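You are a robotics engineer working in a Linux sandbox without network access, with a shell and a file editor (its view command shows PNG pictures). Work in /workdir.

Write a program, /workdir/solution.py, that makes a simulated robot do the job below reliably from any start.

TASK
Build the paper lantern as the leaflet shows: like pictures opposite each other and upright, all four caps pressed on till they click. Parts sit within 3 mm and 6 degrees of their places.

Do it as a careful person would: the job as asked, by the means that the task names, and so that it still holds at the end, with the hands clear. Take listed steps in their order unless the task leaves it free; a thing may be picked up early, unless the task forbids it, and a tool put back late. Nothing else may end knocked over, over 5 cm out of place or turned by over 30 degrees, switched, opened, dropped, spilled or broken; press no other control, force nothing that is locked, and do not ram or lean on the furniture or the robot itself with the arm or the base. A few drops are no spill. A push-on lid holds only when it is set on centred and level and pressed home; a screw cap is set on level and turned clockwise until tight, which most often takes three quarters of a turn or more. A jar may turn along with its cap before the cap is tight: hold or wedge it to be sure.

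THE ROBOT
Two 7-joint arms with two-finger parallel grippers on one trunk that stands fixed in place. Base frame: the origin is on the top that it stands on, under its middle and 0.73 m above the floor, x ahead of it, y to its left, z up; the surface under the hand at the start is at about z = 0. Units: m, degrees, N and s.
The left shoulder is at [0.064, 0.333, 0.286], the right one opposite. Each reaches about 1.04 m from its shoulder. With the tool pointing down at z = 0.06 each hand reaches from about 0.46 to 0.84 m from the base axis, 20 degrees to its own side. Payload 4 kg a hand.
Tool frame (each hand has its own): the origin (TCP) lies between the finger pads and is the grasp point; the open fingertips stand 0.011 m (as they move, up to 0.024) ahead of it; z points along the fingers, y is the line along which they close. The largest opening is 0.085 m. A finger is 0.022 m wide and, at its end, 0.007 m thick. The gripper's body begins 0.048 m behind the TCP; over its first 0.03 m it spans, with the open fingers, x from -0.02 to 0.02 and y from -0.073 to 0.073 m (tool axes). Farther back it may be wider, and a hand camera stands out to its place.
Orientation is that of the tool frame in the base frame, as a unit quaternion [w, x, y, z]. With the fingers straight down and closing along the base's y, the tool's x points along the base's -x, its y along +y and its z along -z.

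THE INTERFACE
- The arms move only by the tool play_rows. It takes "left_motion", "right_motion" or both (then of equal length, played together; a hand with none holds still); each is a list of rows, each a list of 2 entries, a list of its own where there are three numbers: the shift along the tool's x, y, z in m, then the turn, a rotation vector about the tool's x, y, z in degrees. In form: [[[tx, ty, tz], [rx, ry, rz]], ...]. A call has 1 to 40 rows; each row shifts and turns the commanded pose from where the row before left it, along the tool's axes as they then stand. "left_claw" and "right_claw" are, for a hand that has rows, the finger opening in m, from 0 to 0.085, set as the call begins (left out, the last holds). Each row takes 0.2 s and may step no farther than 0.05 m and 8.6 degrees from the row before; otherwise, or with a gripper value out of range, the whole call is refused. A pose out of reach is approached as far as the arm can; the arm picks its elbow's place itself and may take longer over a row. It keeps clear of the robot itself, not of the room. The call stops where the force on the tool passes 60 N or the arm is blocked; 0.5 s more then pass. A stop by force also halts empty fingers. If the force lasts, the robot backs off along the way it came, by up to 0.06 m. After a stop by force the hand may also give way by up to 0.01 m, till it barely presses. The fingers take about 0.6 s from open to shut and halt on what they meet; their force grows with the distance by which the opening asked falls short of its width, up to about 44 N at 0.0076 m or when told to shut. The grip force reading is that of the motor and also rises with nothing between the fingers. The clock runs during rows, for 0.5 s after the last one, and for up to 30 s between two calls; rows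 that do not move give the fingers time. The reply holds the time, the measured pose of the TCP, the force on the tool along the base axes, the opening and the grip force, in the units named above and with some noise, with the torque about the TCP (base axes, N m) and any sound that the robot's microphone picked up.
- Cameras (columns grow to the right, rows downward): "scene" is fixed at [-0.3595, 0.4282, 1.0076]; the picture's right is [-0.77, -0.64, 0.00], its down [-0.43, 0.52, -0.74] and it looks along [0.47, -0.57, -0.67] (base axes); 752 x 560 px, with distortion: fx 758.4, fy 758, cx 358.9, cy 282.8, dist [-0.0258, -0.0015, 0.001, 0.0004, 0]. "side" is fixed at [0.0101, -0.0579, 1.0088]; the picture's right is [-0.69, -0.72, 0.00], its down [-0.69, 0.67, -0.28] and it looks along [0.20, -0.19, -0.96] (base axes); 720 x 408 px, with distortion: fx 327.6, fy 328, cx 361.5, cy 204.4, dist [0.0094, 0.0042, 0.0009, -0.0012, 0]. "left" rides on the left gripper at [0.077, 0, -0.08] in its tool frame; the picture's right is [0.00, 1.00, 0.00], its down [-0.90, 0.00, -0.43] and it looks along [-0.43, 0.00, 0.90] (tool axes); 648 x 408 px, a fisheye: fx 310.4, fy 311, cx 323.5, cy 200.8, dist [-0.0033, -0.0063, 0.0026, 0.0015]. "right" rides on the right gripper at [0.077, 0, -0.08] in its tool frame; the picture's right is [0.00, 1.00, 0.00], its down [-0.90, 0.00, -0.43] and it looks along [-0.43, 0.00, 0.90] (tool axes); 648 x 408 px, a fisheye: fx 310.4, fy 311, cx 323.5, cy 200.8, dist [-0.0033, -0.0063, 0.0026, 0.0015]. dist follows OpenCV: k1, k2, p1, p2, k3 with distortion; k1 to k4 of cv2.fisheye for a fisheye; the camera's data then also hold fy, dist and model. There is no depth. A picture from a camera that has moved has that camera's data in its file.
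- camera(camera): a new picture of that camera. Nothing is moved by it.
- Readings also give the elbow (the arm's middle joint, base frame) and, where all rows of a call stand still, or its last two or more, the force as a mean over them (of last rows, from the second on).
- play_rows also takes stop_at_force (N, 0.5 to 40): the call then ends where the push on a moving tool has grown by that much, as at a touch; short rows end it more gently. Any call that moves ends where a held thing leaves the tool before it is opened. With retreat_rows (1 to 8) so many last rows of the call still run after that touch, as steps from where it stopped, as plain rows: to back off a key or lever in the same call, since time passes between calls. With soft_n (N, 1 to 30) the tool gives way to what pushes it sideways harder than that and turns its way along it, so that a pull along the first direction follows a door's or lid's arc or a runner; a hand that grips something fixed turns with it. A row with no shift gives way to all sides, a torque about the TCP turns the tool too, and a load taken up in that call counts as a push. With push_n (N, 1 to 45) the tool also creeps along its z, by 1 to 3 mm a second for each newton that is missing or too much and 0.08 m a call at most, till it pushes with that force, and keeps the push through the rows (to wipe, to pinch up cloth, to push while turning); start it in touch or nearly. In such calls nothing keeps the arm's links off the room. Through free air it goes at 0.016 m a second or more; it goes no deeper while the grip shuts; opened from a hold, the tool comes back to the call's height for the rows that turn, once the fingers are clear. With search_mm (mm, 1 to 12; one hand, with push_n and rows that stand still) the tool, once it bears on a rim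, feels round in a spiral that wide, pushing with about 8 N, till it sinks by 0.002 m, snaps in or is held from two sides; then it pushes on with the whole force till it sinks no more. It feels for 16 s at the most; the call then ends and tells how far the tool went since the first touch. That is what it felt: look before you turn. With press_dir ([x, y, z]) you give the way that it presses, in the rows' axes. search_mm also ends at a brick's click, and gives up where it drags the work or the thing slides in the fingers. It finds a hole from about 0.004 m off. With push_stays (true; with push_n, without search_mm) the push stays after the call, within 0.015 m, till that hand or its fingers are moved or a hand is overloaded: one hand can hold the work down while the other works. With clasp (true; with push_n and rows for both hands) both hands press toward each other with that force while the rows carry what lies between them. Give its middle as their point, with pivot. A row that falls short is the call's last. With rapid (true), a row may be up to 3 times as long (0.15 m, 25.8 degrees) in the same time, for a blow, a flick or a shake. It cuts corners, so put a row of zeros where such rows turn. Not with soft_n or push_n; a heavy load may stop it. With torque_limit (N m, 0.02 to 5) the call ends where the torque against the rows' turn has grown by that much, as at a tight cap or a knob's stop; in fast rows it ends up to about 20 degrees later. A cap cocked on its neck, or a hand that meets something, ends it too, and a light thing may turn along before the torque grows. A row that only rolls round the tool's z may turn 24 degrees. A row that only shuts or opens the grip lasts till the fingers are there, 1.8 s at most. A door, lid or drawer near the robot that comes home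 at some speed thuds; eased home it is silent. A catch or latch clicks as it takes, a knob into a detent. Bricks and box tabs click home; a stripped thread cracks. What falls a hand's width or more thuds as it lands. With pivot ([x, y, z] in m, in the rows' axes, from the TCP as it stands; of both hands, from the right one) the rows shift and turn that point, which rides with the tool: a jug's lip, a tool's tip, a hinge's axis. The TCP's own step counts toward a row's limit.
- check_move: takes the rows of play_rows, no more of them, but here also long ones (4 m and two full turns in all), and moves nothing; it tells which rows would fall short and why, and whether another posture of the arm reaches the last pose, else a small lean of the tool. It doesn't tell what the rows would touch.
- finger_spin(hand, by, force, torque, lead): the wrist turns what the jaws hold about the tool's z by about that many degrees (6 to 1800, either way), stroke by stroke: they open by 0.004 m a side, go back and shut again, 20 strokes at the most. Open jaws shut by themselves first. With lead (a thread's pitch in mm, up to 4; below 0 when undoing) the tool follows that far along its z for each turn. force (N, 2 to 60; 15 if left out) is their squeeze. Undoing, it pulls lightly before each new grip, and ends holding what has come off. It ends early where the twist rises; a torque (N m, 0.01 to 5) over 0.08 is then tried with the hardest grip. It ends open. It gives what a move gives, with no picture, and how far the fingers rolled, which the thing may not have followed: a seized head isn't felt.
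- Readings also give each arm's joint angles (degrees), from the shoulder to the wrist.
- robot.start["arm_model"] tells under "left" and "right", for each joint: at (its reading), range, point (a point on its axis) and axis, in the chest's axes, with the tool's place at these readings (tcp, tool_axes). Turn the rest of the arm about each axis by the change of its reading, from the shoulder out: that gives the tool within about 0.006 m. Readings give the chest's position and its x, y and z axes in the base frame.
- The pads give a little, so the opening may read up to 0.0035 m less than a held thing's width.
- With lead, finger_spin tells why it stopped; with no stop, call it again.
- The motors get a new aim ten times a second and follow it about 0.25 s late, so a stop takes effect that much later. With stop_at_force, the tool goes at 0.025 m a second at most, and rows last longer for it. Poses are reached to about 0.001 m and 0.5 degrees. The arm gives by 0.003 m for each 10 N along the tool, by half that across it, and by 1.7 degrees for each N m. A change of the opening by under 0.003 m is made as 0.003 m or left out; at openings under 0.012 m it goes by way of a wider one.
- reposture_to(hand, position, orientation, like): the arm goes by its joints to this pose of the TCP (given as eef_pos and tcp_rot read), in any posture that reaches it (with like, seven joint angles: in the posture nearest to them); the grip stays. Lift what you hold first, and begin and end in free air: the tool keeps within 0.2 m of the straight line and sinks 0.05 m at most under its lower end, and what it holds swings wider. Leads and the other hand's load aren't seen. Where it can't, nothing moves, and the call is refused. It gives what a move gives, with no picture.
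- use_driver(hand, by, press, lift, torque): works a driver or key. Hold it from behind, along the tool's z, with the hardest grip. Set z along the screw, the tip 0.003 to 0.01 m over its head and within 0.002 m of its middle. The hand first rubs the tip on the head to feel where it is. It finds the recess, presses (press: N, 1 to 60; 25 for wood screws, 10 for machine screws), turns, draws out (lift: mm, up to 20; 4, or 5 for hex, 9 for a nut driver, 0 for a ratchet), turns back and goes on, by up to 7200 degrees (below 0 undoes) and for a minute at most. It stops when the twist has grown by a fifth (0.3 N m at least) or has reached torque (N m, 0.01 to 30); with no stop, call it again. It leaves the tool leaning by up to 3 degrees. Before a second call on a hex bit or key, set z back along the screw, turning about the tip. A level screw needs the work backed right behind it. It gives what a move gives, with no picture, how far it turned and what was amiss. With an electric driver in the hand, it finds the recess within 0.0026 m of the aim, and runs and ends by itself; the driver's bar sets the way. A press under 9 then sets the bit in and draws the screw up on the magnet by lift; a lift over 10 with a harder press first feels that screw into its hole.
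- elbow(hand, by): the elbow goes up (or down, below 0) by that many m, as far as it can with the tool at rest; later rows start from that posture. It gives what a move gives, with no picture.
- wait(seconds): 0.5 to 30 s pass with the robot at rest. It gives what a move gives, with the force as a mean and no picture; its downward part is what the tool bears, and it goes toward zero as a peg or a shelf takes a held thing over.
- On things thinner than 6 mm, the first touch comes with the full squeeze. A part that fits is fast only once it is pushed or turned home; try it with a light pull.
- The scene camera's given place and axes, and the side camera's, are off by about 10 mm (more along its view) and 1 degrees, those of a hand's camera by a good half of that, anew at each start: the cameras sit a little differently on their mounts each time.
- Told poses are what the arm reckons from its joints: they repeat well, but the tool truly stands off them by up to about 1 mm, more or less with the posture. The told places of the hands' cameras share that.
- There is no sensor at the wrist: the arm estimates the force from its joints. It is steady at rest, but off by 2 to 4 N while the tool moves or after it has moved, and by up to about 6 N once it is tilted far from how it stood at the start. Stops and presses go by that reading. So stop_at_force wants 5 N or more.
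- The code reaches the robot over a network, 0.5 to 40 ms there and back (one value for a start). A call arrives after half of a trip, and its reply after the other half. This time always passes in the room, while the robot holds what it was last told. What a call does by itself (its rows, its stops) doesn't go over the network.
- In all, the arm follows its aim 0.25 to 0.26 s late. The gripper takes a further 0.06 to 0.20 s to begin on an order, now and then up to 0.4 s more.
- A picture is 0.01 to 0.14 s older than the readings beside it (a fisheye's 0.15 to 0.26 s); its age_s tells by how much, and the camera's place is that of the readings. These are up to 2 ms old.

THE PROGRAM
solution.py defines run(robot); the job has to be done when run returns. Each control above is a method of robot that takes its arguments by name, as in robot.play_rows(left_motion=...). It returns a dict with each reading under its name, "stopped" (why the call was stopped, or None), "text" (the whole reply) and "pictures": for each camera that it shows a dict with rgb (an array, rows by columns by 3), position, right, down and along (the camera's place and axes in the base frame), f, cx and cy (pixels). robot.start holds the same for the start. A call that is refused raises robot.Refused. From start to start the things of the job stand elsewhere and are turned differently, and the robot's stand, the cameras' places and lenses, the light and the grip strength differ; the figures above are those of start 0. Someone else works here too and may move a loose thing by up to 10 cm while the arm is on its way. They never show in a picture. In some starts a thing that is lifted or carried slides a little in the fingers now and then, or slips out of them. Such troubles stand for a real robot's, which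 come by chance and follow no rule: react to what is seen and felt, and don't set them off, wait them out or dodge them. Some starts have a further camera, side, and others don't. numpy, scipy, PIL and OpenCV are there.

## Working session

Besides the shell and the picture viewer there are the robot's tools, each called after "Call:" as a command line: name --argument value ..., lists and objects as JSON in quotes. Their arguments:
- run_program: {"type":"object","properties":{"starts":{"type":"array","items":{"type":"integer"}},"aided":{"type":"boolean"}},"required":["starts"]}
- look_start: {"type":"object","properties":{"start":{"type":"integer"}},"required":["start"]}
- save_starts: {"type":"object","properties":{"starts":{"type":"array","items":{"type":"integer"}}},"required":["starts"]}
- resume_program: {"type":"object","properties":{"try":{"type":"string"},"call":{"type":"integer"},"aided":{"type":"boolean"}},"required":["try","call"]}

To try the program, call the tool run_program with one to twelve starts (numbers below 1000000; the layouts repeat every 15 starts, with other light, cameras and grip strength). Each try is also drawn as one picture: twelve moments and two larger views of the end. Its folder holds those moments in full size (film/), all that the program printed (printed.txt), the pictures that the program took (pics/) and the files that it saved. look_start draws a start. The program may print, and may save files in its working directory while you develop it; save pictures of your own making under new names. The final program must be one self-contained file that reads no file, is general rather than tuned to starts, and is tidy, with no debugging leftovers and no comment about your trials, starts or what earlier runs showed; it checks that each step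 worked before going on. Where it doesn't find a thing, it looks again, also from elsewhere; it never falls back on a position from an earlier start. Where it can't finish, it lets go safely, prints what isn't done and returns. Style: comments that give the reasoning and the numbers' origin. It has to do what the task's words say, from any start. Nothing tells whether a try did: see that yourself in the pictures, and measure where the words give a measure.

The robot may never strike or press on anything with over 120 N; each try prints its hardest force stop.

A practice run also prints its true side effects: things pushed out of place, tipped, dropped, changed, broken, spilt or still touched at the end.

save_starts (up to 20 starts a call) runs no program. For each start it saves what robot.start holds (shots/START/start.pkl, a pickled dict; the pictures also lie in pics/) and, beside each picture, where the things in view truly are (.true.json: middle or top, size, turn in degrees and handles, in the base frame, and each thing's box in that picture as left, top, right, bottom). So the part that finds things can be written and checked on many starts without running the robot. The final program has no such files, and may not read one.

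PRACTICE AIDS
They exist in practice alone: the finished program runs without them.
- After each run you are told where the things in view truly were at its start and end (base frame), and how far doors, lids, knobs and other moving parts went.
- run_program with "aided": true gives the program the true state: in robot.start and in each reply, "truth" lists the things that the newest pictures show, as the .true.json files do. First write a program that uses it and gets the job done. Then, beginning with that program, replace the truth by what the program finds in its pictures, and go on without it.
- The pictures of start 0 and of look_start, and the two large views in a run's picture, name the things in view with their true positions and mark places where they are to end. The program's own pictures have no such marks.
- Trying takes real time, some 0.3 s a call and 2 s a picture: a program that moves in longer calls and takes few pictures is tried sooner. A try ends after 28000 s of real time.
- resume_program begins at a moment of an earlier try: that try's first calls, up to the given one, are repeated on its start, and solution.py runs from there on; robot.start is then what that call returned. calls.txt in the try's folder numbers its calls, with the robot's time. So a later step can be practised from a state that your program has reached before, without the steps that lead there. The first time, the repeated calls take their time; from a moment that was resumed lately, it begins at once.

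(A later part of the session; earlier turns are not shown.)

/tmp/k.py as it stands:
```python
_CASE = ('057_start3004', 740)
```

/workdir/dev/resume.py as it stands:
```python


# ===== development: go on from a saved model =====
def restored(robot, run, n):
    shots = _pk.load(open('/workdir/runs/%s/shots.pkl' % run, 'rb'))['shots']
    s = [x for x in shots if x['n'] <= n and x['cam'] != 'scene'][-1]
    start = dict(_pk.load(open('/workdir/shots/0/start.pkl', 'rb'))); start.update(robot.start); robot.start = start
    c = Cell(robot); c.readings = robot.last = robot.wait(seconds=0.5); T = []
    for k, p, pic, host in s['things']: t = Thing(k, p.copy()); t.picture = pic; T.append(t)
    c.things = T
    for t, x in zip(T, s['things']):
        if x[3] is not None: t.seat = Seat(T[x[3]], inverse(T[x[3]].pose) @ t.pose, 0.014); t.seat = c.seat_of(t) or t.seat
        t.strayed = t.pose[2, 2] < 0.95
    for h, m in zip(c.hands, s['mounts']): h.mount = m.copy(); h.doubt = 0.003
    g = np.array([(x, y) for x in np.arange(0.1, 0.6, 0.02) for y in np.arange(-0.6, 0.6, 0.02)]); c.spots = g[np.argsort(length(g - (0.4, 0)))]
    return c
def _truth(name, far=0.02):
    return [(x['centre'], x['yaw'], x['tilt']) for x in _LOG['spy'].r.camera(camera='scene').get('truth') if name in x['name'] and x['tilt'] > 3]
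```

```bash
cd /workdir && ls && wc -l src/*.py && ls dev && ls runs | tail -5
```

```text
__pycache__
dev
log.txt
pics
runs
shots
solution.py
src
start0
   288 src/10_things.py
   248 src/20_arms.py
   464 src/30_vision.py
   239 src/40_plans.py
   276 src/50_hands.py
   459 src/60_cell.py
   247 src/65_clasp.py
   393 src/70_job.py
  2614 total
45_panel_A.py
__pycache__
bench_find.py
bench_land.py
bench_slide.py
bf.sh
bl.sh
build.sh
cam0.py
case.sh
cases.py
clasp0.py
clasp_twist.py
common.py
drop.py
drop4.py
ed.py
exp10.py
exp11.py
exp12.py
exp13.py
exp14.py
exp15.py
exp16.py
exp17.py
exp2.py
exp3.py
exp4.py
exp5.py
exp6.py
exp7.py
exp8.py
exp9.py
exp_full_aided.py
exp_panel.py
extra_truth
falls.pkl
falls.py
feas.py
feas2.py
judge.py
lay
layouts.py
lib0.py
mont.py
plan_clasps.py
raise0.py
raise1.py
resume.py
show.sh
slides.py
solution_ctx_start.py
solution_run048.py
src_v1
src_v2
trace.py
067_start3003
068_start3003
069_start3003
070_start3004
071_start3004
```

```bash
cd /workdir && cat src/65_clasp.py
```

```text
# ----------------------------------------------------------------------------- standing a panel up

LEANS = np.arange(-70, 71, 10)      # of a clasping hand, about the line between the fingertips
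APART = 0.035       # so far beside the panel, one hand can come or go without the other
# The tool, from where its fingers bear. It is splayed a little, so that they bear near their tips.
FLANK = turn('y', 2) @ turn('z', 180) @ DOWN @ shift(0.011, 0, 0.002 - fingertips(0))
TWISTS = np.array([(-20, 10), (-10, 20), (20, -10), (10, -20), (-30, 0), (0, 30), (30, 0), (0, -30)])


def between(start, end, count):
    """So many states of a clasp, evenly from one to another."""
    step = step_between(start[0], end[0])
    return [(start[0] @ nudge(share * step), *(a + share * (b - a) for a, b in zip(start[1:], end[1:])))
            for share in np.linspace(0, 1, count)]


class Clasp:
    """One way to stand up a panel that has fallen flat, where no finger can get under it.

    The shut fingers of both hands press their sides on two opposite edges, near one end. The panel
    is lifted, swung down and left standing on the table, where one hand can take it as usual.
    A hub is a pose midway between the fingertips, with x toward the left hand and z up. A state
    is a hub, the leans of both hands, and the gap asked for between fingers and panel.
    """

    def __init__(self, cell, panel, yaw, inset, flip, height):
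        self.cell, self.thing, self.seat, self.height = cell, panel, None, height
        self.span, side = (PANEL_HEIGHT, PANEL_WIDTH) if yaw else (PANEL_WIDTH, PANEL_HEIGHT)
        self.hang = side - inset        # from the fingertips to the edge that it will stand on
        self.line = shift(z=PANEL_HEIGHT / 2) @ turn('y', yaw) @ shift(z=side / 2 - inset) @ turn('z', flip)
        self.hub, self.sense = panel.pose @ self.line @ turn('x', -self.tilt), np.sign(self.tilt)
        self.standing = None            # the hub when the panel stands
        self.first = self.ready = self.twisted = None       # leans: at the table, and at both ends of a twist
        self.range = None               # by so many degrees both hands can turn on from ready
        self.state = None               # as last commanded

    @property
    def tilt(self):
        """Degrees by which the panel is swung out from hanging straight down."""
        line = self.thing.pose @ self.line
        return np.degrees(np.arctan2(line[2, 1], line[2, 2]))

    @property
    def landing(self):
        return self.standing @ inverse(self.line)

    def tools(self, hub, leans, gap):
        return [hub @ turn('x', lean) @ turn('z', yaw) @ shift(self.span / 2 + gap) @ FLANK
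                for lean, yaw in zip(leans, (0, 180))]

    def over(self, hub):
        """A level hub over another, at the height at which the panel is carried and swung."""
        return on_table(*hub[:2, 3], yaw_of(hub), self.height)

    # ---------------------------------------------------------------------------------- planning

    def free(self, leans, *stops):
        """For each left lean with each right one, whether both arms are free at all stops, each a hub and a gap."""
        free, balls = np.ones([len(some) for some in leans], bool), hand_balls(0)
        for hub, gap in stops:
            arms = []
            for axis, hand, tools in zip((1, 0), self.cell.hands, self.tools(hub, leans, gap)):
                allowed = hand.room([self.thing], planning=True).allows(tools, balls, 0)
                allowed &= gaps_to([self.thing], carry(tools, balls[:, :3]), balls[:, 3], table=False).min(1) > -0.002
                free &= np.expand_dims(allowed & ~np.array([hand.avoids(tool) for tool in tools]), axis)
                arms.append(hand.arm.balls(hand.arm.solve(tools), balls))
            if not free.any():
                break
            (left, radii), (right, _) = arms
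            for at in map(tuple, np.argwhere(free)):
                free[at] = (length(left[at[0], :, None] - right[at[1]]) - radii[:, None] - radii).min() > 0.005
        return free

    def clear(self, lines):
        """How far the panel is from other things, for poses of the line between the fingertips."""
        skin = carry(inverse(self.line), self.thing.skin())
        return gaps_to(self.cell.hands[0].room([self.thing]).things, carry(lines, skin), 0, table=False).min(-1)

    def spots(self, steps):
        """Hubs for the standing panel, nearest first, where it swings freely and each arm leans by so many steps."""
        table, (x, y, _) = self.cell.table, place_of(self.hub)
        shifts = itertools.product(np.arange(-0.24, 0.25, 0.04), np.arange(-0.24, 0.25, 0.04), range(-60, 61, 20))
        hubs = np.array([on_table(x + dx, y + dy, yaw_of(self.hub) + yaw, self.hang)
                         for dx, dy, yaw in sorted(shifts, key=lambda by: length(np.array(by) * (1, 1, 0.002)))])
        hubs = hubs[(table.solids[0].half - np.abs(carry(inverse(table.pose), place_of(hubs))))[:, :2].min(1) > 0.12]
        hubs = hubs[self.clear(hubs) > 0.015]
        for side, hand in enumerate(self.cell.hands):
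            q = hand.arm.solve(self.tools(hubs[:, None], [LEANS] * 2, 0)[side])
            hubs = hubs[sliding_window_view(hand.arm.slack(q) > 0, steps + 1, 1).all(2).any(1)]
        swung = shift(z=self.height - self.hang) @ hubs[:, None] @ turn('x', self.sense * np.arange(0, 101, 20))
        return hubs[self.clear(swung).min(1) > 0.005]

    def carried(self):
        """States from over the lying panel to over the place where it will stand."""
        return between((self.over(self.hub), self.first, 0), (self.over(self.standing), self.ready, 0), 7)

    def can_carry(self):
        """On the way the hands take their new leans, and the panel may turn with either of them."""
        states, tilt = self.carried(), self.tilt
        lines = np.array([hub @ turn('x', tilt + leans - self.first) for hub, leans, _ in states[1:]])
        return self.clear(lines).min() > 0.002 and all(
            self.free(leans[:, None], (hub, gap)).all() for hub, leans, gap in [(*states[-1][:2], APART), *states])

    def ways(self, steps):
        """Gives itself once for each place on which it can leave the panel standing.

        There, the hands need room to twist against each other, and to turn as one by so many steps of LEANS.
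        """
        grid, high, self.range = np.array([LEANS] * 2), self.over(self.hub), 10 * steps
        firsts = LEANS[np.argwhere(self.free(grid, (shift(z=0.003) @ self.hub, 0.004),
                                             (shift(z=0.05) @ self.hub, 0.004), (high, 0), (high, APART)))]
        firsts = firsts[np.abs(firsts).max(1, initial=0) <= 50]
        for self.standing in self.spots(steps)[:50] if len(firsts) else ():
            free = self.free(grid, (self.over(self.standing), 0), (self.standing, 0))
            pairs = {tuple(pair) for pair in LEANS[np.argwhere(free)]}
            options = [(np.array(pair), pair + twist) for pair in sorted(pairs, key=lambda pair: abs(pair[0] - pair[1]))
                       if all(tuple(np.subtract(pair, self.sense * 10 * n)) in pairs for n in range(steps + 1))
                       for twist in [twist for twist in TWISTS if tuple(pair + twist) in pairs][:1]]
            for self.ready, self.twisted in options[:4]:
                self.first = firsts[length(2 * firsts - self.ready).argmin()]
                if self.can_carry():
                    yield self
                    break

    # ------------------------------------------------------------------------------------ moving

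    def rows(self, states):
        ways = zip(*(self.tools(*state) for state in states))
        return {f'{hand.side}_motion': rows_through(way) for hand, way in zip(self.cell.hands, ways)}

    def move(self, hub=None, leans=None, gap=None):
        """Moves both hands as one. The arms are soft, so the squeeze is set by the gap that is asked for."""
        start = self.state
        self.state = end = tuple(old if new is None else new for old, new in zip(start, (hub, leans, gap)))
        step = step_between(start[0], end[0])
        count = int(max(length(step[:3]) / 0.008, np.degrees(length(step[3:])) / 2.5,
                        np.abs(end[1] - start[1]).max() / 3, abs(end[2] - start[2]) / 0.004))
        if self.cell.call('play_rows', **self.rows(between(start, end, min(count, 36) + 2) + [end] * 2))['stopped']:
            raise Trouble(f'the hands were stopped at the panel: {self.cell.readings["stopped"]}')

    def forces(self):
        """The squeeze on the panel, and the upward push on both hands."""
        left, right = (np.array(hand.reading('contact_force')) for hand in self.cell.hands)
        return (left - right) @ self.state[0][:3, 0] / 2, (left + right)[2]

    def slack(self):
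        """By how much the fingers are farther apart than the panel is wide."""
        left, right = (place_of(hand.tool @ inverse(FLANK)) for hand in self.cell.hands)
        return (left - right) @ self.state[0][:3, 0] - self.span

    def squeeze(self):
        """Closes in till the fingers stop coming, and 3 mm more on each side. That makes about 6 N."""
        while self.slack() - 2 * self.state[2] < 0.009 or self.slack() > 0.002:
            if self.slack() < -0.004 or self.forces()[0] > 15:
                raise Trouble('the panel is not between the hands')
            self.move(gap=self.state[2] - 0.001)

    def look(self, expected):
        """Finds how the clasped panel hangs, and where the fingers have crept to on it."""
        panel, hub, views = self.thing, self.state[0], [hand.look() for hand in self.cell.hands]
        ways = [(hub @ turn('x', tilt) @ inverse(self.line), (0.001, 0.003, 0.003, 8, 2, 2), 12)
                for tilt in (expected, *self.sense * np.arange(-10, 131, 12))]
        if best_fit(views, [panel], self.cell.things, ways, ways[0][0] @ self.line, bonus=0.03) < 0.4:
            raise Trouble('the panel is not between the hands')
        self.line = inverse(panel.pose) @ hub @ turn('x', self.tilt)

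    def come(self):
        """Brings the hands over the panel, one after the other, and looks whether it is still there."""
        cell, swing = self.cell, self.over(self.standing)
        self.state = self.over(self.hub), self.first, APART
        stops = [self.state, (self.hub, self.first, 0), *self.carried(), (swing, self.twisted, 0),
                 *between((swing, self.ready, 0), (self.standing, self.ready - self.sense * self.range, 0), 5)]
        try:
            for hand, tool in zip(cell.hands, self.tools(*self.state)):
                hand.go(tool, 0, alone=hand is cell.hands[0])
                hand.settle(tool)
            if 'every row is in reach' not in cell.robot.check_move(**self.rows(stops))['text']:
                raise OutOfReach('the arms cannot clasp the panel that way')
        except OutOfReach:
            for hand, tool in zip(cell.hands, self.tools(*self.state)):
                hand.barred.append(tool)
            raise
        if not cell.verify([hand.steady_look() for hand in cell.hands], self.thing):
            raise Trouble('the panel is not where it was')
        self.hub = self.thing.pose @ self.line @ turn('x', -self.tilt)

    def swing_down(self):
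        """Friction keeps the clasped panel from swinging down, and the wrists can turn it part of the way only.

        But while the hands twist against each other their frictions cancel, and it sinks by 15 to
        30 degrees a stroke. Near upright its weight no longer does that, so the wrists do the rest.
        """
        self.look(self.tilt)
        for strokes in range(6):
            if abs(self.tilt) > self.range + 2 * strokes:
                self.move(leans=self.twisted)
                self.move(leans=self.ready)
                self.look(self.tilt - 20 * self.sense)
        for gap in [self.state[2], *[self.state[2] + 0.002] * 2] if abs(self.tilt) < self.range + 10 else ():
            self.move(leans=self.state[1] - self.tilt, gap=gap)
            self.look(0)

    def set_down(self):
        """A panel topples from 2.4 degrees on, or from the jolt of a strained arm let loose. So all is done gently."""
        self.move(shift(z=0.004 - self.thing.lowest) @ self.state[0])
        free = self.forces()[1]
        for _ in range(14):
            if self.forces()[1] < free + 2.5:
                self.move(shift(z=-0.0007) @ self.state[0])
        for gap in np.arange(self.state[2], 0.003, 0.0007):
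            self.move(gap=gap)
        self.thing.pose = shift(z=-self.thing.lowest) @ self.thing.pose

    def stand_up(self):
        self.cell.doubted = self.thing.middle
        self.come()
        high, swing = self.over(self.hub), self.over(self.standing)
        try:
            self.move(high, gap=0.005)
            self.move(shift(z=0.015) @ self.hub)
            for hand, tool in zip(self.cell.hands, self.tools(self.hub, self.first, 0.005)):
                hand.settle(shift(z=0.008) @ tool)
                hand.creep(shift(z=-0.006) @ tool, 2)
            self.state = self.hub, self.first, 0.005
            self.squeeze()
            self.move(high)
            self.move(swing, self.ready)
            self.swing_down()
            if abs(self.tilt) > 2:
                self.cell.hands[0].barred.append(self.tools(swing, self.ready, 0)[0])
                self.move(high, self.first)
                self.move(shift(z=0.012) @ self.hub)
                raise Trouble('the panel would not swing upright and was laid back')
            self.cell.doubted = place_of(self.standing)
            self.set_down()
        finally:
            self.move(gap=0.008)
            self.move(self.over(self.state[0]))
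            self.move(leans=self.first if near(self.state[0], high, 0.01, 5) else self.ready, gap=APART)


def clasps(cell, panel):
    """The ways to stand a panel up: on its foot, or else on a side, from where one hand can still turn it upright."""
    for yaw, inset, steps, height, flip in itertools.product((0, 90, -90), (0.02, 0.04), (5, 4), (0.15, 0.23), (0, 180)):
        yield from itertools.islice(Clasp(cell, panel, yaw, inset, flip, height).ways(steps), 0, 9, 4)
```

```bash
cd /workdir && cat src/70_job.py
```

```text
# --------------------------------------------------------------------------------------- building

# The leaflet's steps: the kind of part, its picture, and which of the base's seats for that kind it takes.
STEPS = [('candle', None, [0]), ('post', None, [0, 1, 2, 3]), ('panel', 'toadstool', [0, 2]), ('panel', 'fir', [1, 3]),
         ('crown', None, [0]), ('cap', None, [0, 1, 2, 3])]
# How a part may be off between the pads, which leave it free in their own plane only.
IN_HAND = (0.0007, 0.0003, 0.001, 0.3, 1.2, 0)
TURNED = (0.001, 0.0003, 0.0005, 0.3, 4, 0)         # its height is known by touch
SLID = (0.004, 0.0003, 0.006, 0.3, 6, 0)
# Where a part is tried in turn, along the tool's x and y. The second try is set on the rim on purpose: that
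# tells how far the part has slid. The camera judges x less well, as it looks at the part from that side.
RETRIES = [(0, 0), (0, 0.007), (0, 0), (0.0015, 0), (-0.0015, 0), (0, 0.0012), (0, -0.0012), (0.003, 0), (-0.003, 0)]
PATIENCE = 30       # mishaps after which the job is given up


class Builder:
    def __init__(self, cell):
        self.cell, self.base = cell, cell.base
        self.clicked = []           # caps that were heard to click
        self.silent = []            # caps, once for each press that gave no click
        self.move = None            # the move under way
        self.aim = None             # the tool pose that it is making for
        self.refused_by = []        # hosts that the part in hand would not go into
        self.misses = 0             # how often in a row a part seemed to be out of its place
        self.missed = []            # parts in the lantern, once for each time that they were gone for in vain

    def build(self):
        for _ in range(PATIENCE):
            try:
                self.recover()
                while self.undone():
                    self.advance()
                return self.check_lantern()
            except Trouble as trouble:
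                print('Going on after this:', trouble)
                self.note(trouble)
        raise Stuck('too many things went wrong')

    def undone(self):
        """The steps that are not done, each as a name, its loose parts and its free seats."""
        taken, steps = [thing.seat for thing in self.cell.things], []
        for kind, picture, numbers in STEPS:
            seats = [self.base.seats[kind][number] for number in numbers]
            parts = [part for part in self.cell.all(kind) if part.picture == picture]
            placed = [part for part in parts if part.seat in seats]
            if kind == 'cap' and (unpressed := [cap for cap in placed if not cap.built_in]):
                steps.append(('press the caps', unpressed, []))
            if len(placed) < len(seats):
                steps.append((' '.join(filter(None, ('put in', str(len(seats) - len(placed)), picture, kind))),
                              [part for part in parts if part not in placed],
                              [seat for seat in seats if seat not in taken]))
        return steps

    def advance(self):
        _, parts, seats = self.undone()[0]
        if not parts:
            raise Stuck('a part is missing')
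        if not seats:
            return self.press(parts[0])
        for part in self.cell.family(self.base)[1:]:
            part.built_in |= part.kind != 'cap' and part.seat in self.base.seats[part.kind]
        move = self.move = self.choose(parts, seats)
        if move.hand.held is None:
            self.fetch(move)
        self.deliver(move)
        self.move = None
        self.check_part(move)

    # ------------------------------------------------------------------------------ choosing

    def choose(self, parts, seats):
        """The next move. A part that has strayed or sits askew comes first, as it may be in the way of the rest."""
        cell = self.cell
        held = [[hand.held] for hand in cell.hands if hand.held is not None]
        first = [part for part in parts if part.host is self.base or part.strayed]
        for some in held or [[part] for part in first] + [[part for part in parts if part not in first]]:
            if some and some[0].host is self.base and self.missed.count(some[0]) > 2:
                self.leave(some[0], seats)
            if some and (move := self.plan(some, seats, some[0] in parts)):
                return move
        part = (held or [first or parts])[0][0]
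        if self.refused_by or any(hand.barred for hand in cell.hands):
            for failures in (self.refused_by, *(hand.barred for hand in cell.hands)):
                failures.clear()
            raise Trouble(f'every way with the {part.kind} has failed once')
        if part.host is self.base:
            self.leave(part, seats)
        if not part.strayed:
            part.strayed = True
            raise Trouble(f'none of the usual grips serves for the {part.kind}')
        for clasp in clasps(cell, part) if part.kind == 'panel' and not held else ():
            if self.leads_on(clasp, seats, 1) or self.leads_on(clasp, seats, 2):
                clasp.stand_up()
                raise Trouble('the panel had to be stood up')
        if part.host is None and not held and self.shove(part):
            cell.lose(part)
            raise Trouble(f'the {part.kind} lay awkwardly and had to be pushed aside')
        raise Stuck(f'neither arm can bring the {part.kind} to its place')

    def leave(self, part, seats):
        """Gives up on a part that seems askew in the lantern; the last check tells whether it really is."""
        part.seat = min(seats, key=lambda seat: length(place_of(seat.pose) - part.place))
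        raise Trouble(f'the {part.kind} cannot be gripped again and stays as it is')

    def plan(self, parts, seats, wanted):
        """A move straight into the lantern if there is one, else to where the part can be gripped anew."""
        move = best_move(self.cell.hands, parts, seats) if wanted and self.base not in self.refused_by else None
        for further in (1, 2) if wanted else (0,):
            move = move or next(filter(None, (self.way_down(part, seats, further) for part in parts)), None)
        return move

    def way_down(self, part, seats=(), further=0, upright=False):
        """The best move that sets a part down outside the lantern, or None.

        If further is given, so many more moves at most have to bring it on to one of the seats. A
        post that lies awkwardly needs two: it is laid where it can be stood up in its rack.
        """
        spare = [seat for seat in self.cell.spare_seats(part) if seat.host not in self.refused_by
                 and (seat.pose[2, 2] > 0.9 or not upright)]
        moves = filter(None, (next(moves, None) for moves in offers_for(self.cell.hands, part, spare)))
        moves = sorted(moves, key=lambda move: move.cost + 90 * (move.goal[2, 2] < 0.9)
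                       + 150 * length(place_of(move.goal) - part.place))
        return next((move for move in moves
                     if (not further or self.leads_on(move, seats, further)) and move.path() is not None), None)

    def leads_on(self, move, seats, further):
        """Whether a part could go on to one of the seats from where a move leaves it."""
        cell, things, there = self.cell, self.cell.things, Thing(move.thing.kind, move.landing, move.seat)
        cell.things, there.strayed = [there if thing is move.thing else thing for thing in things], move.thing.strayed
        onward = (self.way_down(there, seats, further - 1, upright=True) if further > 1
                  else best_move(cell.hands, [there], seats))
        cell.things = things
        return onward is not None

    # ----------------------------------------------------------------------------- one part

    def shove(self, part):
        """Pushes a part to where the hands have more room, and tells whether there was a way to do so."""
        for push, hand in itertools.product(pushes_for(self.cell.hands, part, self.cell.table), self.cell.hands):
            for over, behind, *_, end, risen in ways_to_push(hand, part, push)[:4]:
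                try:
                    hand.go(over, 0)
                except OutOfReach:
                    continue
                if hand.can_follow([behind, end, risen]):
                    self.cell.doubted = part.place
                    if not hand.feel(behind, 8):
                        hand.feel(end, 10)
                    hand.straight(shift(z=0.05) @ hand.tool, 0.015)
                    return True
        return False

    def fetch(self, move):
        cell, hand, thing, handling = self.cell, move.hand, move.thing, HANDLING[move.thing.kind]
        self.aim = thing.pose @ move.grip
        hand.go(self.aim @ shift(z=-handling.standoff), opening_for(thing))
        views, group = [hand.steady_look()], cell.family(thing.host or thing)
        score = best_fit(views, group, cell.things, [(group[0].pose, STEADY, 5), (group[0].pose, FLAT, 12)])
        if thing.host:
            ways = [(thing.pose, PLAY.get(thing.kind, SNUG), 5)]
            score = min(score, best_fit(views, [thing], cell.things, ways, thing.pose) + 0.15)
        # A poor picture must not outweigh a second look for ever.
        if score < 0.5 / (1 + 0.5 * self.misses) and filling(views, group, cell.things)[1] > SPECK:
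            self.misses += 1
            if thing.strayed and thing.host is None:        # it may lie in another attitude than was thought
                cell.lose(thing)
            raise Trouble(f'the {thing.kind} is not where it was')
        self.misses, self.aim = 0, thing.pose @ move.grip
        pick, rise = self.aim, lift_height(thing)
        if not hand.can_follow([pick, shift(z=rise) @ pick]):
            raise OutOfReach(f'the {hand.side} arm cannot take the {thing.kind} that way')
        path = move.path()
        if path is None or not hand.can_follow([pick, *thinned(np.vstack(path)), move.goal @ move.grip]):
            self.aim = move.goal @ move.grip
            raise OutOfReach(f'the {hand.side} arm cannot bring the {thing.kind} to its place that way')
        hand.settle(pick @ shift(z=-handling.standoff + 0.015))
        if hand.feel(pick, 8):
            hand.barred.append(pick)
            raise Trouble(f'the fingers met something on their way to the {thing.kind}')
        hand.settle(pick)
        hand.grasp(thing, move.grip)
        hand.straight(shift(z=rise) @ hand.tool, 0.015)
        self.look_at_held(hand)

    def look_at_held(self, hand, host=None, touched=False):
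        """Corrects how the held part sits in the fingers and, in the same picture, where its host stands.

        The camera sees the plane of the pads edge-on, so a slide and a turn look much alike. They
        are told apart only once the part has touched down, and given a free rein only then, or
        when the picture does not fit at all.
        """
        cell, thing, views = self.cell, hand.held, [hand.steady_look()]
        pads = hand.tool @ shift(z=0.011)
        frame = pads @ turn('y', np.degrees(np.arctan2(pads[2, 0], pads[2, 2])))
        turns = pads @ turn('y', (-5, 5, -12, 12, -25, 25, -45, 45)) @ inverse(pads)
        if touched:
            ways = [(slide @ thing.pose, TURNED, 12) for slide in (np.eye(4), *turns[:4])]
        else:
            ways = [(thing.pose, IN_HAND, 6)]
            ways += [(slide @ thing.pose, SLID, 12) for slide in (*turns[2:], shift(z=-0.005), shift(z=-0.014))]
        best_fit(views, [thing], cell.things, ways[:1] if thing.kind == 'cap' else ways, frame,
                 *((0.05, 0.9) if touched else (0.25, 0.5)))
        hand.grip = inverse(thing.pose) @ hand.tool
        if host is not None:
            ways = [(host.pose, (0.001, 0.001, 0, 0, 0, 0.5), 6), (host.pose, FLAT, 12)]
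            group = cell.family(host)
            if filling(views, group, cell.things)[1] > SPECK and best_fit(
                    views, group, cell.things, ways, bonus=0.25) < 0.35 / (1 + self.misses):
                self.misses += 1
                raise Trouble(f'the {host.kind} is not where it was')

    def deliver(self, move):
        hand, thing, handling = move.hand, move.thing, HANDLING[move.thing.kind]
        self.aim, clicks = move.goal @ hand.grip, self.cell.clicks
        self.check_hold(move)
        hand.go(shift(z=move.seat.entry + handling.hover) @ self.aim)
        self.check_hold(move)
        self.put_in(move)
        hand.held, thing.pose, thing.seat = None, move.landing, move.seat
        self.refused_by, self.misses = [], 0
        hand.set_fingers(handling.width + 0.014)
        hand.straight(hand.tool @ shift(z=-handling.standoff), 0.02)
        if thing.kind == 'cap' and thing.host is self.base and self.cell.clicks > clicks:
            self.clicked.append(thing)

    def check_hold(self, move):
        """Fingers that have closed further hold a cap by its dome, where it tilts: it has to be gripped anew."""
        if move.thing.kind == 'cap' and move.seat.host and move.hand.reading('opening') < move.hand.gripped - 0.0008:
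            self.refused_by.append(move.seat.host)
            raise Trouble('the cap has slid in the fingers')

    def put_in(self, move):
        """Lowers the held part into its seat until it touches. One that stops early is lifted and tried again.

        A cap is let go just above the bead of its pin, and pressed afterwards. A panel that catches by
        one corner turns in the fingers from about 6 N on and would prise the posts apart, so it creeps in.
        """
        hand, thing, seat, handling = move.hand, move.thing, move.seat, HANDLING[move.thing.kind]
        end = 0.003 if thing.kind == 'cap' and seat.host is self.base else (move.landing - move.goal)[2, 3] - 0.004
        for attempt, offset in enumerate(RETRIES):
            if attempt != 1:
                self.look_at_held(hand, seat.host, attempt > 1)
            home = shift(*hand.tool[:2, :2] @ offset) @ move.goal @ hand.grip
            hand.settle(shift(z=seat.entry + handling.hover) @ home)
            stopped = handling.sag > 0.01 and hand.feel(shift(z=seat.entry + 0.011) @ home, 8)
            if not stopped:
                hand.settle(shift(z=seat.entry + 0.011) @ home)
                stopped = thing.kind == 'panel' and hand.creep(shift(z=seat.entry - 0.007) @ home, 3 + 0.5 * attempt)
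            if not stopped:
                hand.feel(shift(z=end) @ home, handling.push)
            height = thing.place[2] - move.goal[2, 3]
            if seat.host is None or height < min(0.7 * seat.entry, handling.hover):
                return
            if height > seat.entry - 0.005:         # it stands on the rim, which tells how far it has slid
                end -= max(0, height - seat.entry) * (end < 0)
                thing.pose = shift(z=seat.entry - height) @ thing.pose
                hand.grip, height = inverse(thing.pose) @ hand.tool, seat.entry
            hand.straight(shift(z=seat.entry + handling.hover - height) @ hand.tool, 0.015)
        self.refused_by.append(seat.host)
        raise Trouble(f'the {thing.kind} does not go into the {seat.host.kind}')

    def press(self, cap):
        """Presses a cap home with the shut fingertips: in a grip it would ride up between the pads.

        A cap clicks at 14 to 21 N and sinks by 1.3 mm as it does. The arm gives about 0.6 mm for each newton.
        """
        cell, top = self.cell, cap.place + (0, 0, CAP_HEIGHT)
        hands = sorted(cell.hands, key=lambda hand: length(place_of(hand.tool) - top))
        hand = next((hand for hand in hands if hand.aim_at(top, fingertips(0) + 0.025, 0)), None)
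        if hand is None:
            raise Stuck('neither arm can press a cap')
        tool = hand.tool
        edge = np.clip(-0.05 * tool[2, :2], -0.007, 0.007)      # a leaning hand presses with its lower edge
        tool[:3, 3] = top - tool[:3, :3] @ (*edge, fingertips(0))
        hand.play([STILL] * 3, 0)
        hand.settle(shift(z=0.016) @ tool)
        clicks, sunk = cell.clicks, 0
        hand.feel(shift(z=0.005) @ tool, 8)
        hand.play([STILL] * 3)
        at_rest = hand.reading('contact_force')[2]
        while sunk < 0.04 and hand.tool[2, 3] > tool[2, 3] - 0.006:
            aim = tool.copy()
            aim[2, 3], sunk = hand.tool[2, 3] - 0.003, sunk + 0.003
            hand.play(rows_through([hand.tool, aim]) + [STILL] * 2)
            if cell.clicks > clicks and cap not in self.clicked:
                self.clicked.append(cap)
            if hand.reading('contact_force')[2] - at_rest > (24 if cap in self.clicked else 38):
                break
        bare = hand.tool[2, 3] < tool[2, 3] - 0.006
        hand.straight(shift(z=sunk + 0.03) @ hand.tool, 0.015)
        self.silent += [cap] * (cap not in self.clicked)
        cap.built_in = cap in self.clicked or self.silent.count(cap) > 2
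        if not cap.built_in:
            cell.doubted = cap.place
            if bare:
                cell.lose(cap)
            raise Trouble('the fingers met no cap' if bare else 'a cap did not click')

    # ------------------------------------------------------------------------------- checks

    def check_part(self, move):
        """Looks at a part that was let go, from above and from its outer side."""
        cell, thing, views = self.cell, move.thing, [move.hand.steady_look()]
        cell.doubted = thing.place
        if thing.kind == 'cap' and thing.host is None:      # let go from over the table, it may roll or tip
            cell.lose(thing)
            return cell.review(thing.place)
        if thing.host is self.base:
            x, y, _ = thing.middle - self.base.place
            outward = np.degrees(np.arctan2(y, x)) if np.hypot(x, y) > 0.02 else 180
            views += filter(None, [move.hand.view_of(thing.middle, 0.15, 45, outward)])
        checked = [thing.host] * (thing.host is not None) + [thing] * (thing not in self.clicked)
        if not all(cell.verify(views, each) for each in checked):
            raise Trouble(f'the {thing.kind} is not where it was put')
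        if move.seat.host is self.base and thing.seat is not move.seat:
            raise Trouble(f'the {thing.kind} does not sit right')
        cell.doubted = None

    def check_lantern(self):
        """Looks at the finished lantern from two corners, and gives what is amiss."""
        cell = self.cell
        views = cell.look_round(self.base.place + (0, 0, 0.1), 0.17, yaw_of(self.base.pose) + np.array([45, 225]), 55)
        amiss = ['a cap was not heard to click' for cap in cell.all('cap') if cap not in self.clicked]
        for part in cell.family(self.base):
            filled, pixels = filling(views, [part], cell.things)
            if pixels > SPECK and filled < 0.4 and part.kind != 'candle':     # the candle stands in the shade
                amiss.append(f'a {part.kind} does not show in its place')
            if part.host is self.base and not stands_in(part, part.seat):
                amiss.append(f'a {part.kind} sits askew')
            picture, upright = picture_on(views, part, cell.things) if part.kind == 'panel' else (None, 0)
            if picture not in (None, part.picture) or upright < -6:
                amiss.append(f'the place of an upright {part.picture} shows something else')
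        return amiss

    # ------------------------------------------------------------------------------ mishaps

    def note(self, trouble):
        """Learns from a move that failed: a pose is not tried again, or its place is looked at."""
        if self.move is not None and isinstance(trouble, OutOfReach):
            self.move.hand.barred.append(self.aim)
        elif self.move is not None:
            self.cell.doubted = self.move.thing.middle
            self.missed += [self.move.thing] * (self.move.thing.host is self.base)

    def recover(self):
        """Takes the hand out of the work the way that it came in, and brings the model up to date."""
        cell, move, self.move = self.cell, self.move, None
        if move is not None:
            hand, handling = move.hand, HANDLING[move.thing.kind]
            if hand.held is None:
                hand.set_fingers(max(hand.reading('opening'), handling.width + 0.014))
            ways_out = [hand.tool @ shift(z=-0.06)] * (hand.held is None) + [shift(z=0.03) @ hand.tool]
            free = hand.room().allows(np.array(ways_out), hand.tool_balls(), 0)
            if free.any():
                hand.straight(ways_out[free.argmax()], 0.015)
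        if cell.doubted is not None or cell.lost:
            cell.review(cell.lost[0][0].place if cell.doubted is None else cell.doubted)

    def put_away(self):
        """Sets down what is still in a hand: in a spare place, or else wherever it touches first."""
        for hand in self.cell.hands:
            try:
                self.refused_by = []
                if hand.held is not None and (move := self.way_down(hand.held)):
                    self.deliver(move)
            except Trouble as trouble:
                print('While setting a part down:', trouble)
            if hand.held is not None:
                hand.held = None
                hand.feel(shift(z=-hand.tool[2, 3]) @ hand.tool, 8)
                hand.set_fingers(hand.reading('opening') + 0.014)
                hand.straight(hand.tool @ shift(z=-0.06))


def run(robot):
    cell, builder = Cell(robot), None
    try:
        cell.survey()
        cell.inspect('post')
        cell.inspect('panel')
        builder = Builder(cell)
        amiss = builder.build()
        print('Not done: ' + ', '.join(amiss) if amiss else 'The lantern is built.')
    except (Trouble, Stuck) as reason:
        print('Cannot finish:', reason)
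        print('Not done:', ', '.join(step[0] for step in builder.undone()) if builder else 'all steps')
    try:
        if builder:
            builder.put_away()
        for hand in cell.hands:
            hand.park()
    except Trouble as trouble:
        print('The hands could not be taken clear:', trouble)
```

```bash
cd /workdir && cat dev/exp17.py && cat dev/case.sh && cat dev/show.sh && cat dev/trace.py | head -120
```

```text
def _run(robot):
    cell = restored(robot, '067_start3003', 129); L, R = cell.hands
    def truth():
        T = robot.r.camera(camera='scene').get('truth')
        return [(x['centre'], x['yaw'], x['tilt']) for x in T if ('panel' in x['name'] and 'rack' not in x['name'] and -0.24 < x['centre'][1] < -0.08)]
    tips = lambda: [place_of(h.tool @ inverse(FLANK)) for h in cell.hands]
    x = unit((tips()[0] - tips()[1]) * (1, 1, 0)); y = np.cross((0, 0, 1), x); F = np.array([x, y, (0, 0, 1)]); o = np.mean(tips(), 0) * (1, 1, 0)
    def show(w): print(w, *[np.round(F @ (t - o) * 1e3, 1) for t in tips()], *[np.round(F @ h.reading('contact_force'), 1) for h in cell.hands], truth())
    def both(gap=0, z=0, n=1, side=0):
        cell.call('play_rows', **{h.side + '_motion': rows_through([shift(*(k / n * (s * gap * x + side * y + (0, 0, z)))) @ h.tool for k in range(n + 1)]) + [STILL] * 2 for h, s in zip(cell.hands, (1, -1))})
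    p = min(cell.all('panel'), key=lambda t: length(t.middle - (0.561, -0.162, 0.12))); p.seat = None
    def look(w):
        mid = np.mean(tips(), 0); hub = on_table(mid[0], mid[1], np.degrees(np.arctan2(x[1], x[0])), mid[2]); out = []
        V = [h.look() for h in cell.hands]
        for views in (V, V[:1], V[1:]):
            p.pose = hub @ shift(z=-0.092)
            s = best_fit(views, [p], cell.things, [(p.pose, (0.002, 0.003, 0.003, 8, 2, 2), 12)], hub, bonus=0.03)
            q = inverse(hub) @ p.pose
            out.append('%.2f tilt %.2f roll %.2f at %s' % (s, np.degrees(np.arctan2(-q[1, 2], q[2, 2])), np.degrees(np.arctan2(q[0, 2], q[2, 2])), np.round(q[:3, 3] * 1e3, 1)))
        print('  LOOK', w, ' | '.join(out))
    show('start'); look('start'); both(z=-0.052, n=8); show('low')
    free = sum(h.reading('contact_force')[2] for h in cell.hands)
    for n in range(16):
        both(z=-0.0007)
        if sum(h.reading('contact_force')[2] for h in cell.hands) > free + 3: break
    show('down'); look('down'); both(side=_SIDE); show('side'); look('side')
    for n in range(5): both(gap=0.001)
    show('out'); look('out')
    for n in range(3): both(gap=0.001); show('out')
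    both(gap=0.004); show('out'); look('free'); both(z=0.03, n=4); show('up'); look('up')
#!/bin/bash
cd /workdir; echo "_CASE = ('$1', $2)" > /tmp/k.py; dev/build.sh dev/trace.py dev/resume.py dev/exp15.py /tmp/k.py
#!/bin/bash
d=$(ls -d /workdir/runs/* | tail -1); [ -n "$1" ] && d=$(ls -d /workdir/runs/$1*)
grep -v "^END\|^ *$\|find panel\|stops so far\|review\| move squeeze\|find cap\|on_crown\|look panel\| move set_down\| move swing\|confirm" $d/printed.txt | cut -c1-170


# ===== development tracing =====
import pickle as _pk, time as _tm, sys as _sys
np.set_printoptions(precision=3, suppress=True, linewidth=220)
_LOG = {'shots': [], 'truth': None, 't0': _tm.time(), 'log': open('log.txt', 'w')}
def _wrap(cls, name, after):
    f = getattr(cls, name)
    def g(*a, **k):
        r = f(*a, **k); after(r, *a, **k); return r
    setattr(cls, name, g)
class _Spy:
    def __init__(s, r): s.r = r; s.start = r.start; s.Refused = r.Refused; s.n = 0; s.last = r.start
    def __getattr__(s, name):
        def f(**k):
            s.n += 1
            try: r = getattr(s.r, name)(**k)
            except s.r.Refused as e: print('  REFUSED', name, e); raise
            if r.get('truth'): _LOG['truth'] = r['truth']
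            if name == 'camera':
                d = dict(r['pictures'][k['camera']]); cell = _LOG.get('cell')
                d.update(cam=k['camera'], truth=r.get('truth'), n=s.n, state={a: b for a, b in s.last.items() if a not in ('pictures', 'truth', 'text')},
                         tag='/'.join(_sys._getframe(i).f_code.co_name for i in (3, 4)),
                         things=[(t.kind, t.pose.copy(), t.picture, cell.things.index(t.host) if t.host in cell.things else None) for t in cell.things], mounts=[h.mount.copy() for h in cell.hands],
                         held=[None if h.held is None else cell.things.index(h.held) for h in cell.hands])
                d.pop('rgb'); d['file'] = 'pics/%03d_%s.png' % (s.n, k['camera']); _LOG['shots'].append(d)
            elif name == 'check_move':
                if 'every row is in reach' not in r['text']: print('  [%d] CHECK' % s.n, r['text'][:420].replace('\n', ' | '), 'joints', s.last[list(k)[0].split('_')[0] + '_joint angles'])
            else:
                s.last = r
                h = k.get('hand') or list(k)[0].split('_')[0]
                if h in ('left', 'right'):
                    rows = k.get(h + '_motion') or []; tot = np.sum([x[0] for x in rows], 0) * 1e3 if rows else ''
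                    T = next(x for x in _LOG['cell'].hands if x.side == h); _LOG['cell'].readings = r
                    print(s.n, '%.1f' % r['time_s'], h[0], '<'.join(_sys._getframe(i).f_code.co_name for i in range(3, 8) if _sys._getframe(i).f_code.co_name[0] != '<' and _sys._getframe(i).f_code.co_name != 'play'), len(rows), np.round(tot, 1) if rows else '', k.get(h + '_claw', ''), '->', r[h + '_eef_pos'], 'lean %.1f yaw %.1f' % (lean_of(T.tool), yaw_of(T.tool)),
                          'F', r[h + '_contact_force'], 'op', r[h + '_opening'], r[h + '_grasp_force'], 'q', np.round(r[h + '_joint angles']).astype(int).tolist(), r['stopped'] or '', file=_LOG['log'])
                ex = [l[:110] for l in r['text'].split('\n') if not l.startswith(('left_', 'right_', 'chest', 'time_s', 'stopped', 'head pan')) and 'joints allow a turn' not in l]
                if r['stopped'] or ex:
                    h = k.get('hand') or list(k)[0].split('_')[0]
                    print('  [%d] t=%.1f %s' % (s.n, r['time_s'], name), (r['stopped'] or '')[:60], ex, r[h + '_eef_pos'], 'F', r[h + '_contact_force'], r[h + '_opening'], r[h + '_grasp_force'])
            return r
        return f
_wrap(Cell, '__init__', lambda r, s, robot: _LOG.update(cell=s))
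_NAMES = {'base': 'base', 'candle': 'candle', 'post': 'grooved', 'panel': ' panel', 'crown': 'crown', 'cap': 'cap', 'leaflet': 'leaflet', 'panel rack': 'panel rack'}
def _vs(t):
    L = [x for x in _LOG['truth'] or [] if _NAMES.get(t.kind, '?') in x['name']]
    if not L: return ''
    x = min(L, key=lambda x: length(np.array(x['centre']) - t.middle))
    per = {'base': 90, 'crown': 90, 'post': 360, 'leaflet': 360, 'cap': 1, 'candle': 1}.get(t.kind, 180)
    return 'err %s %.1f t%s %s' % (((t.middle - x['centre']) * 1e3).round(1), wrap(yaw_of(t.pose) - x['yaw'], per), x['tilt'], x['name'].split()[0] if t.kind == 'panel' else '')
_best_fit = best_fit
def best_fit(views, group, things, ways, *a, **k):
    old = group[0].middle, group[0].pose
    r = _best_fit(views, group, things, ways, *a, **k)
    who = _sys._getframe(1).f_code.co_name
    if who in ('verify', 'try_at'):
        f = _sys._getframe(2)
        while f.f_code.co_name[0] == '<': f = f.f_back
        who = f.f_code.co_name
    print('    [%d] %s %s(%d) %.2f by %s %.1f %s' % (_LOG['spy'].n, who, group[0].kind, len(group), r, ((group[0].middle - old[0]) * 1e3).round(1), apart(old[1], group[0].pose)[1], _vs(group[0])))
    return r
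_choose = Builder.choose
def _chosen(*a, **k):
    t = _tm.process_time(); m = _choose(*a, **k)
    if m: print('MOVE [%d] t=%.0f %s %s %s to %s cost %.0f lean %.0f/%.0f cpu %.1f' % (_LOG['spy'].n, _LOG['spy'].last['time_s'], m.hand.side, m.thing.kind, m.thing.place, m.seat.host.kind if m.seat.host else place_of(m.goal), m.cost, lean_of(m.thing.pose @ m.grip), lean_of(m.goal @ m.grip), _tm.process_time() - t))
    return m
Builder.choose = _chosen
def _after_cal(r, s, views):
    for h in s.hands: m = step_between(np.eye(4), h.mount); print('  mount', h.side, m[:3] * 1e3, np.degrees(m[3:]))
_wrap(Cell, 'calibrate', _after_cal)
_run = run
def run(robot):
    _LOG['spy'] = _Spy(robot)
    try: _run(_LOG['spy'])
    finally:
        _LOG['log'].close(); _pk.dump(dict(shots=_LOG['shots'], truth=_LOG['truth']), open('shots.pkl', 'wb'))
        for x in _LOG['spy'].r.camera(camera='scene').get('truth') or []:
            print('END', x['name'], x['centre'], x['yaw'], x['tilt'])
        print('real time %.0f s, cpu %.0f s' % (_tm.time() - _LOG['t0'], _tm.process_time())); print(' ' * 3000)
```

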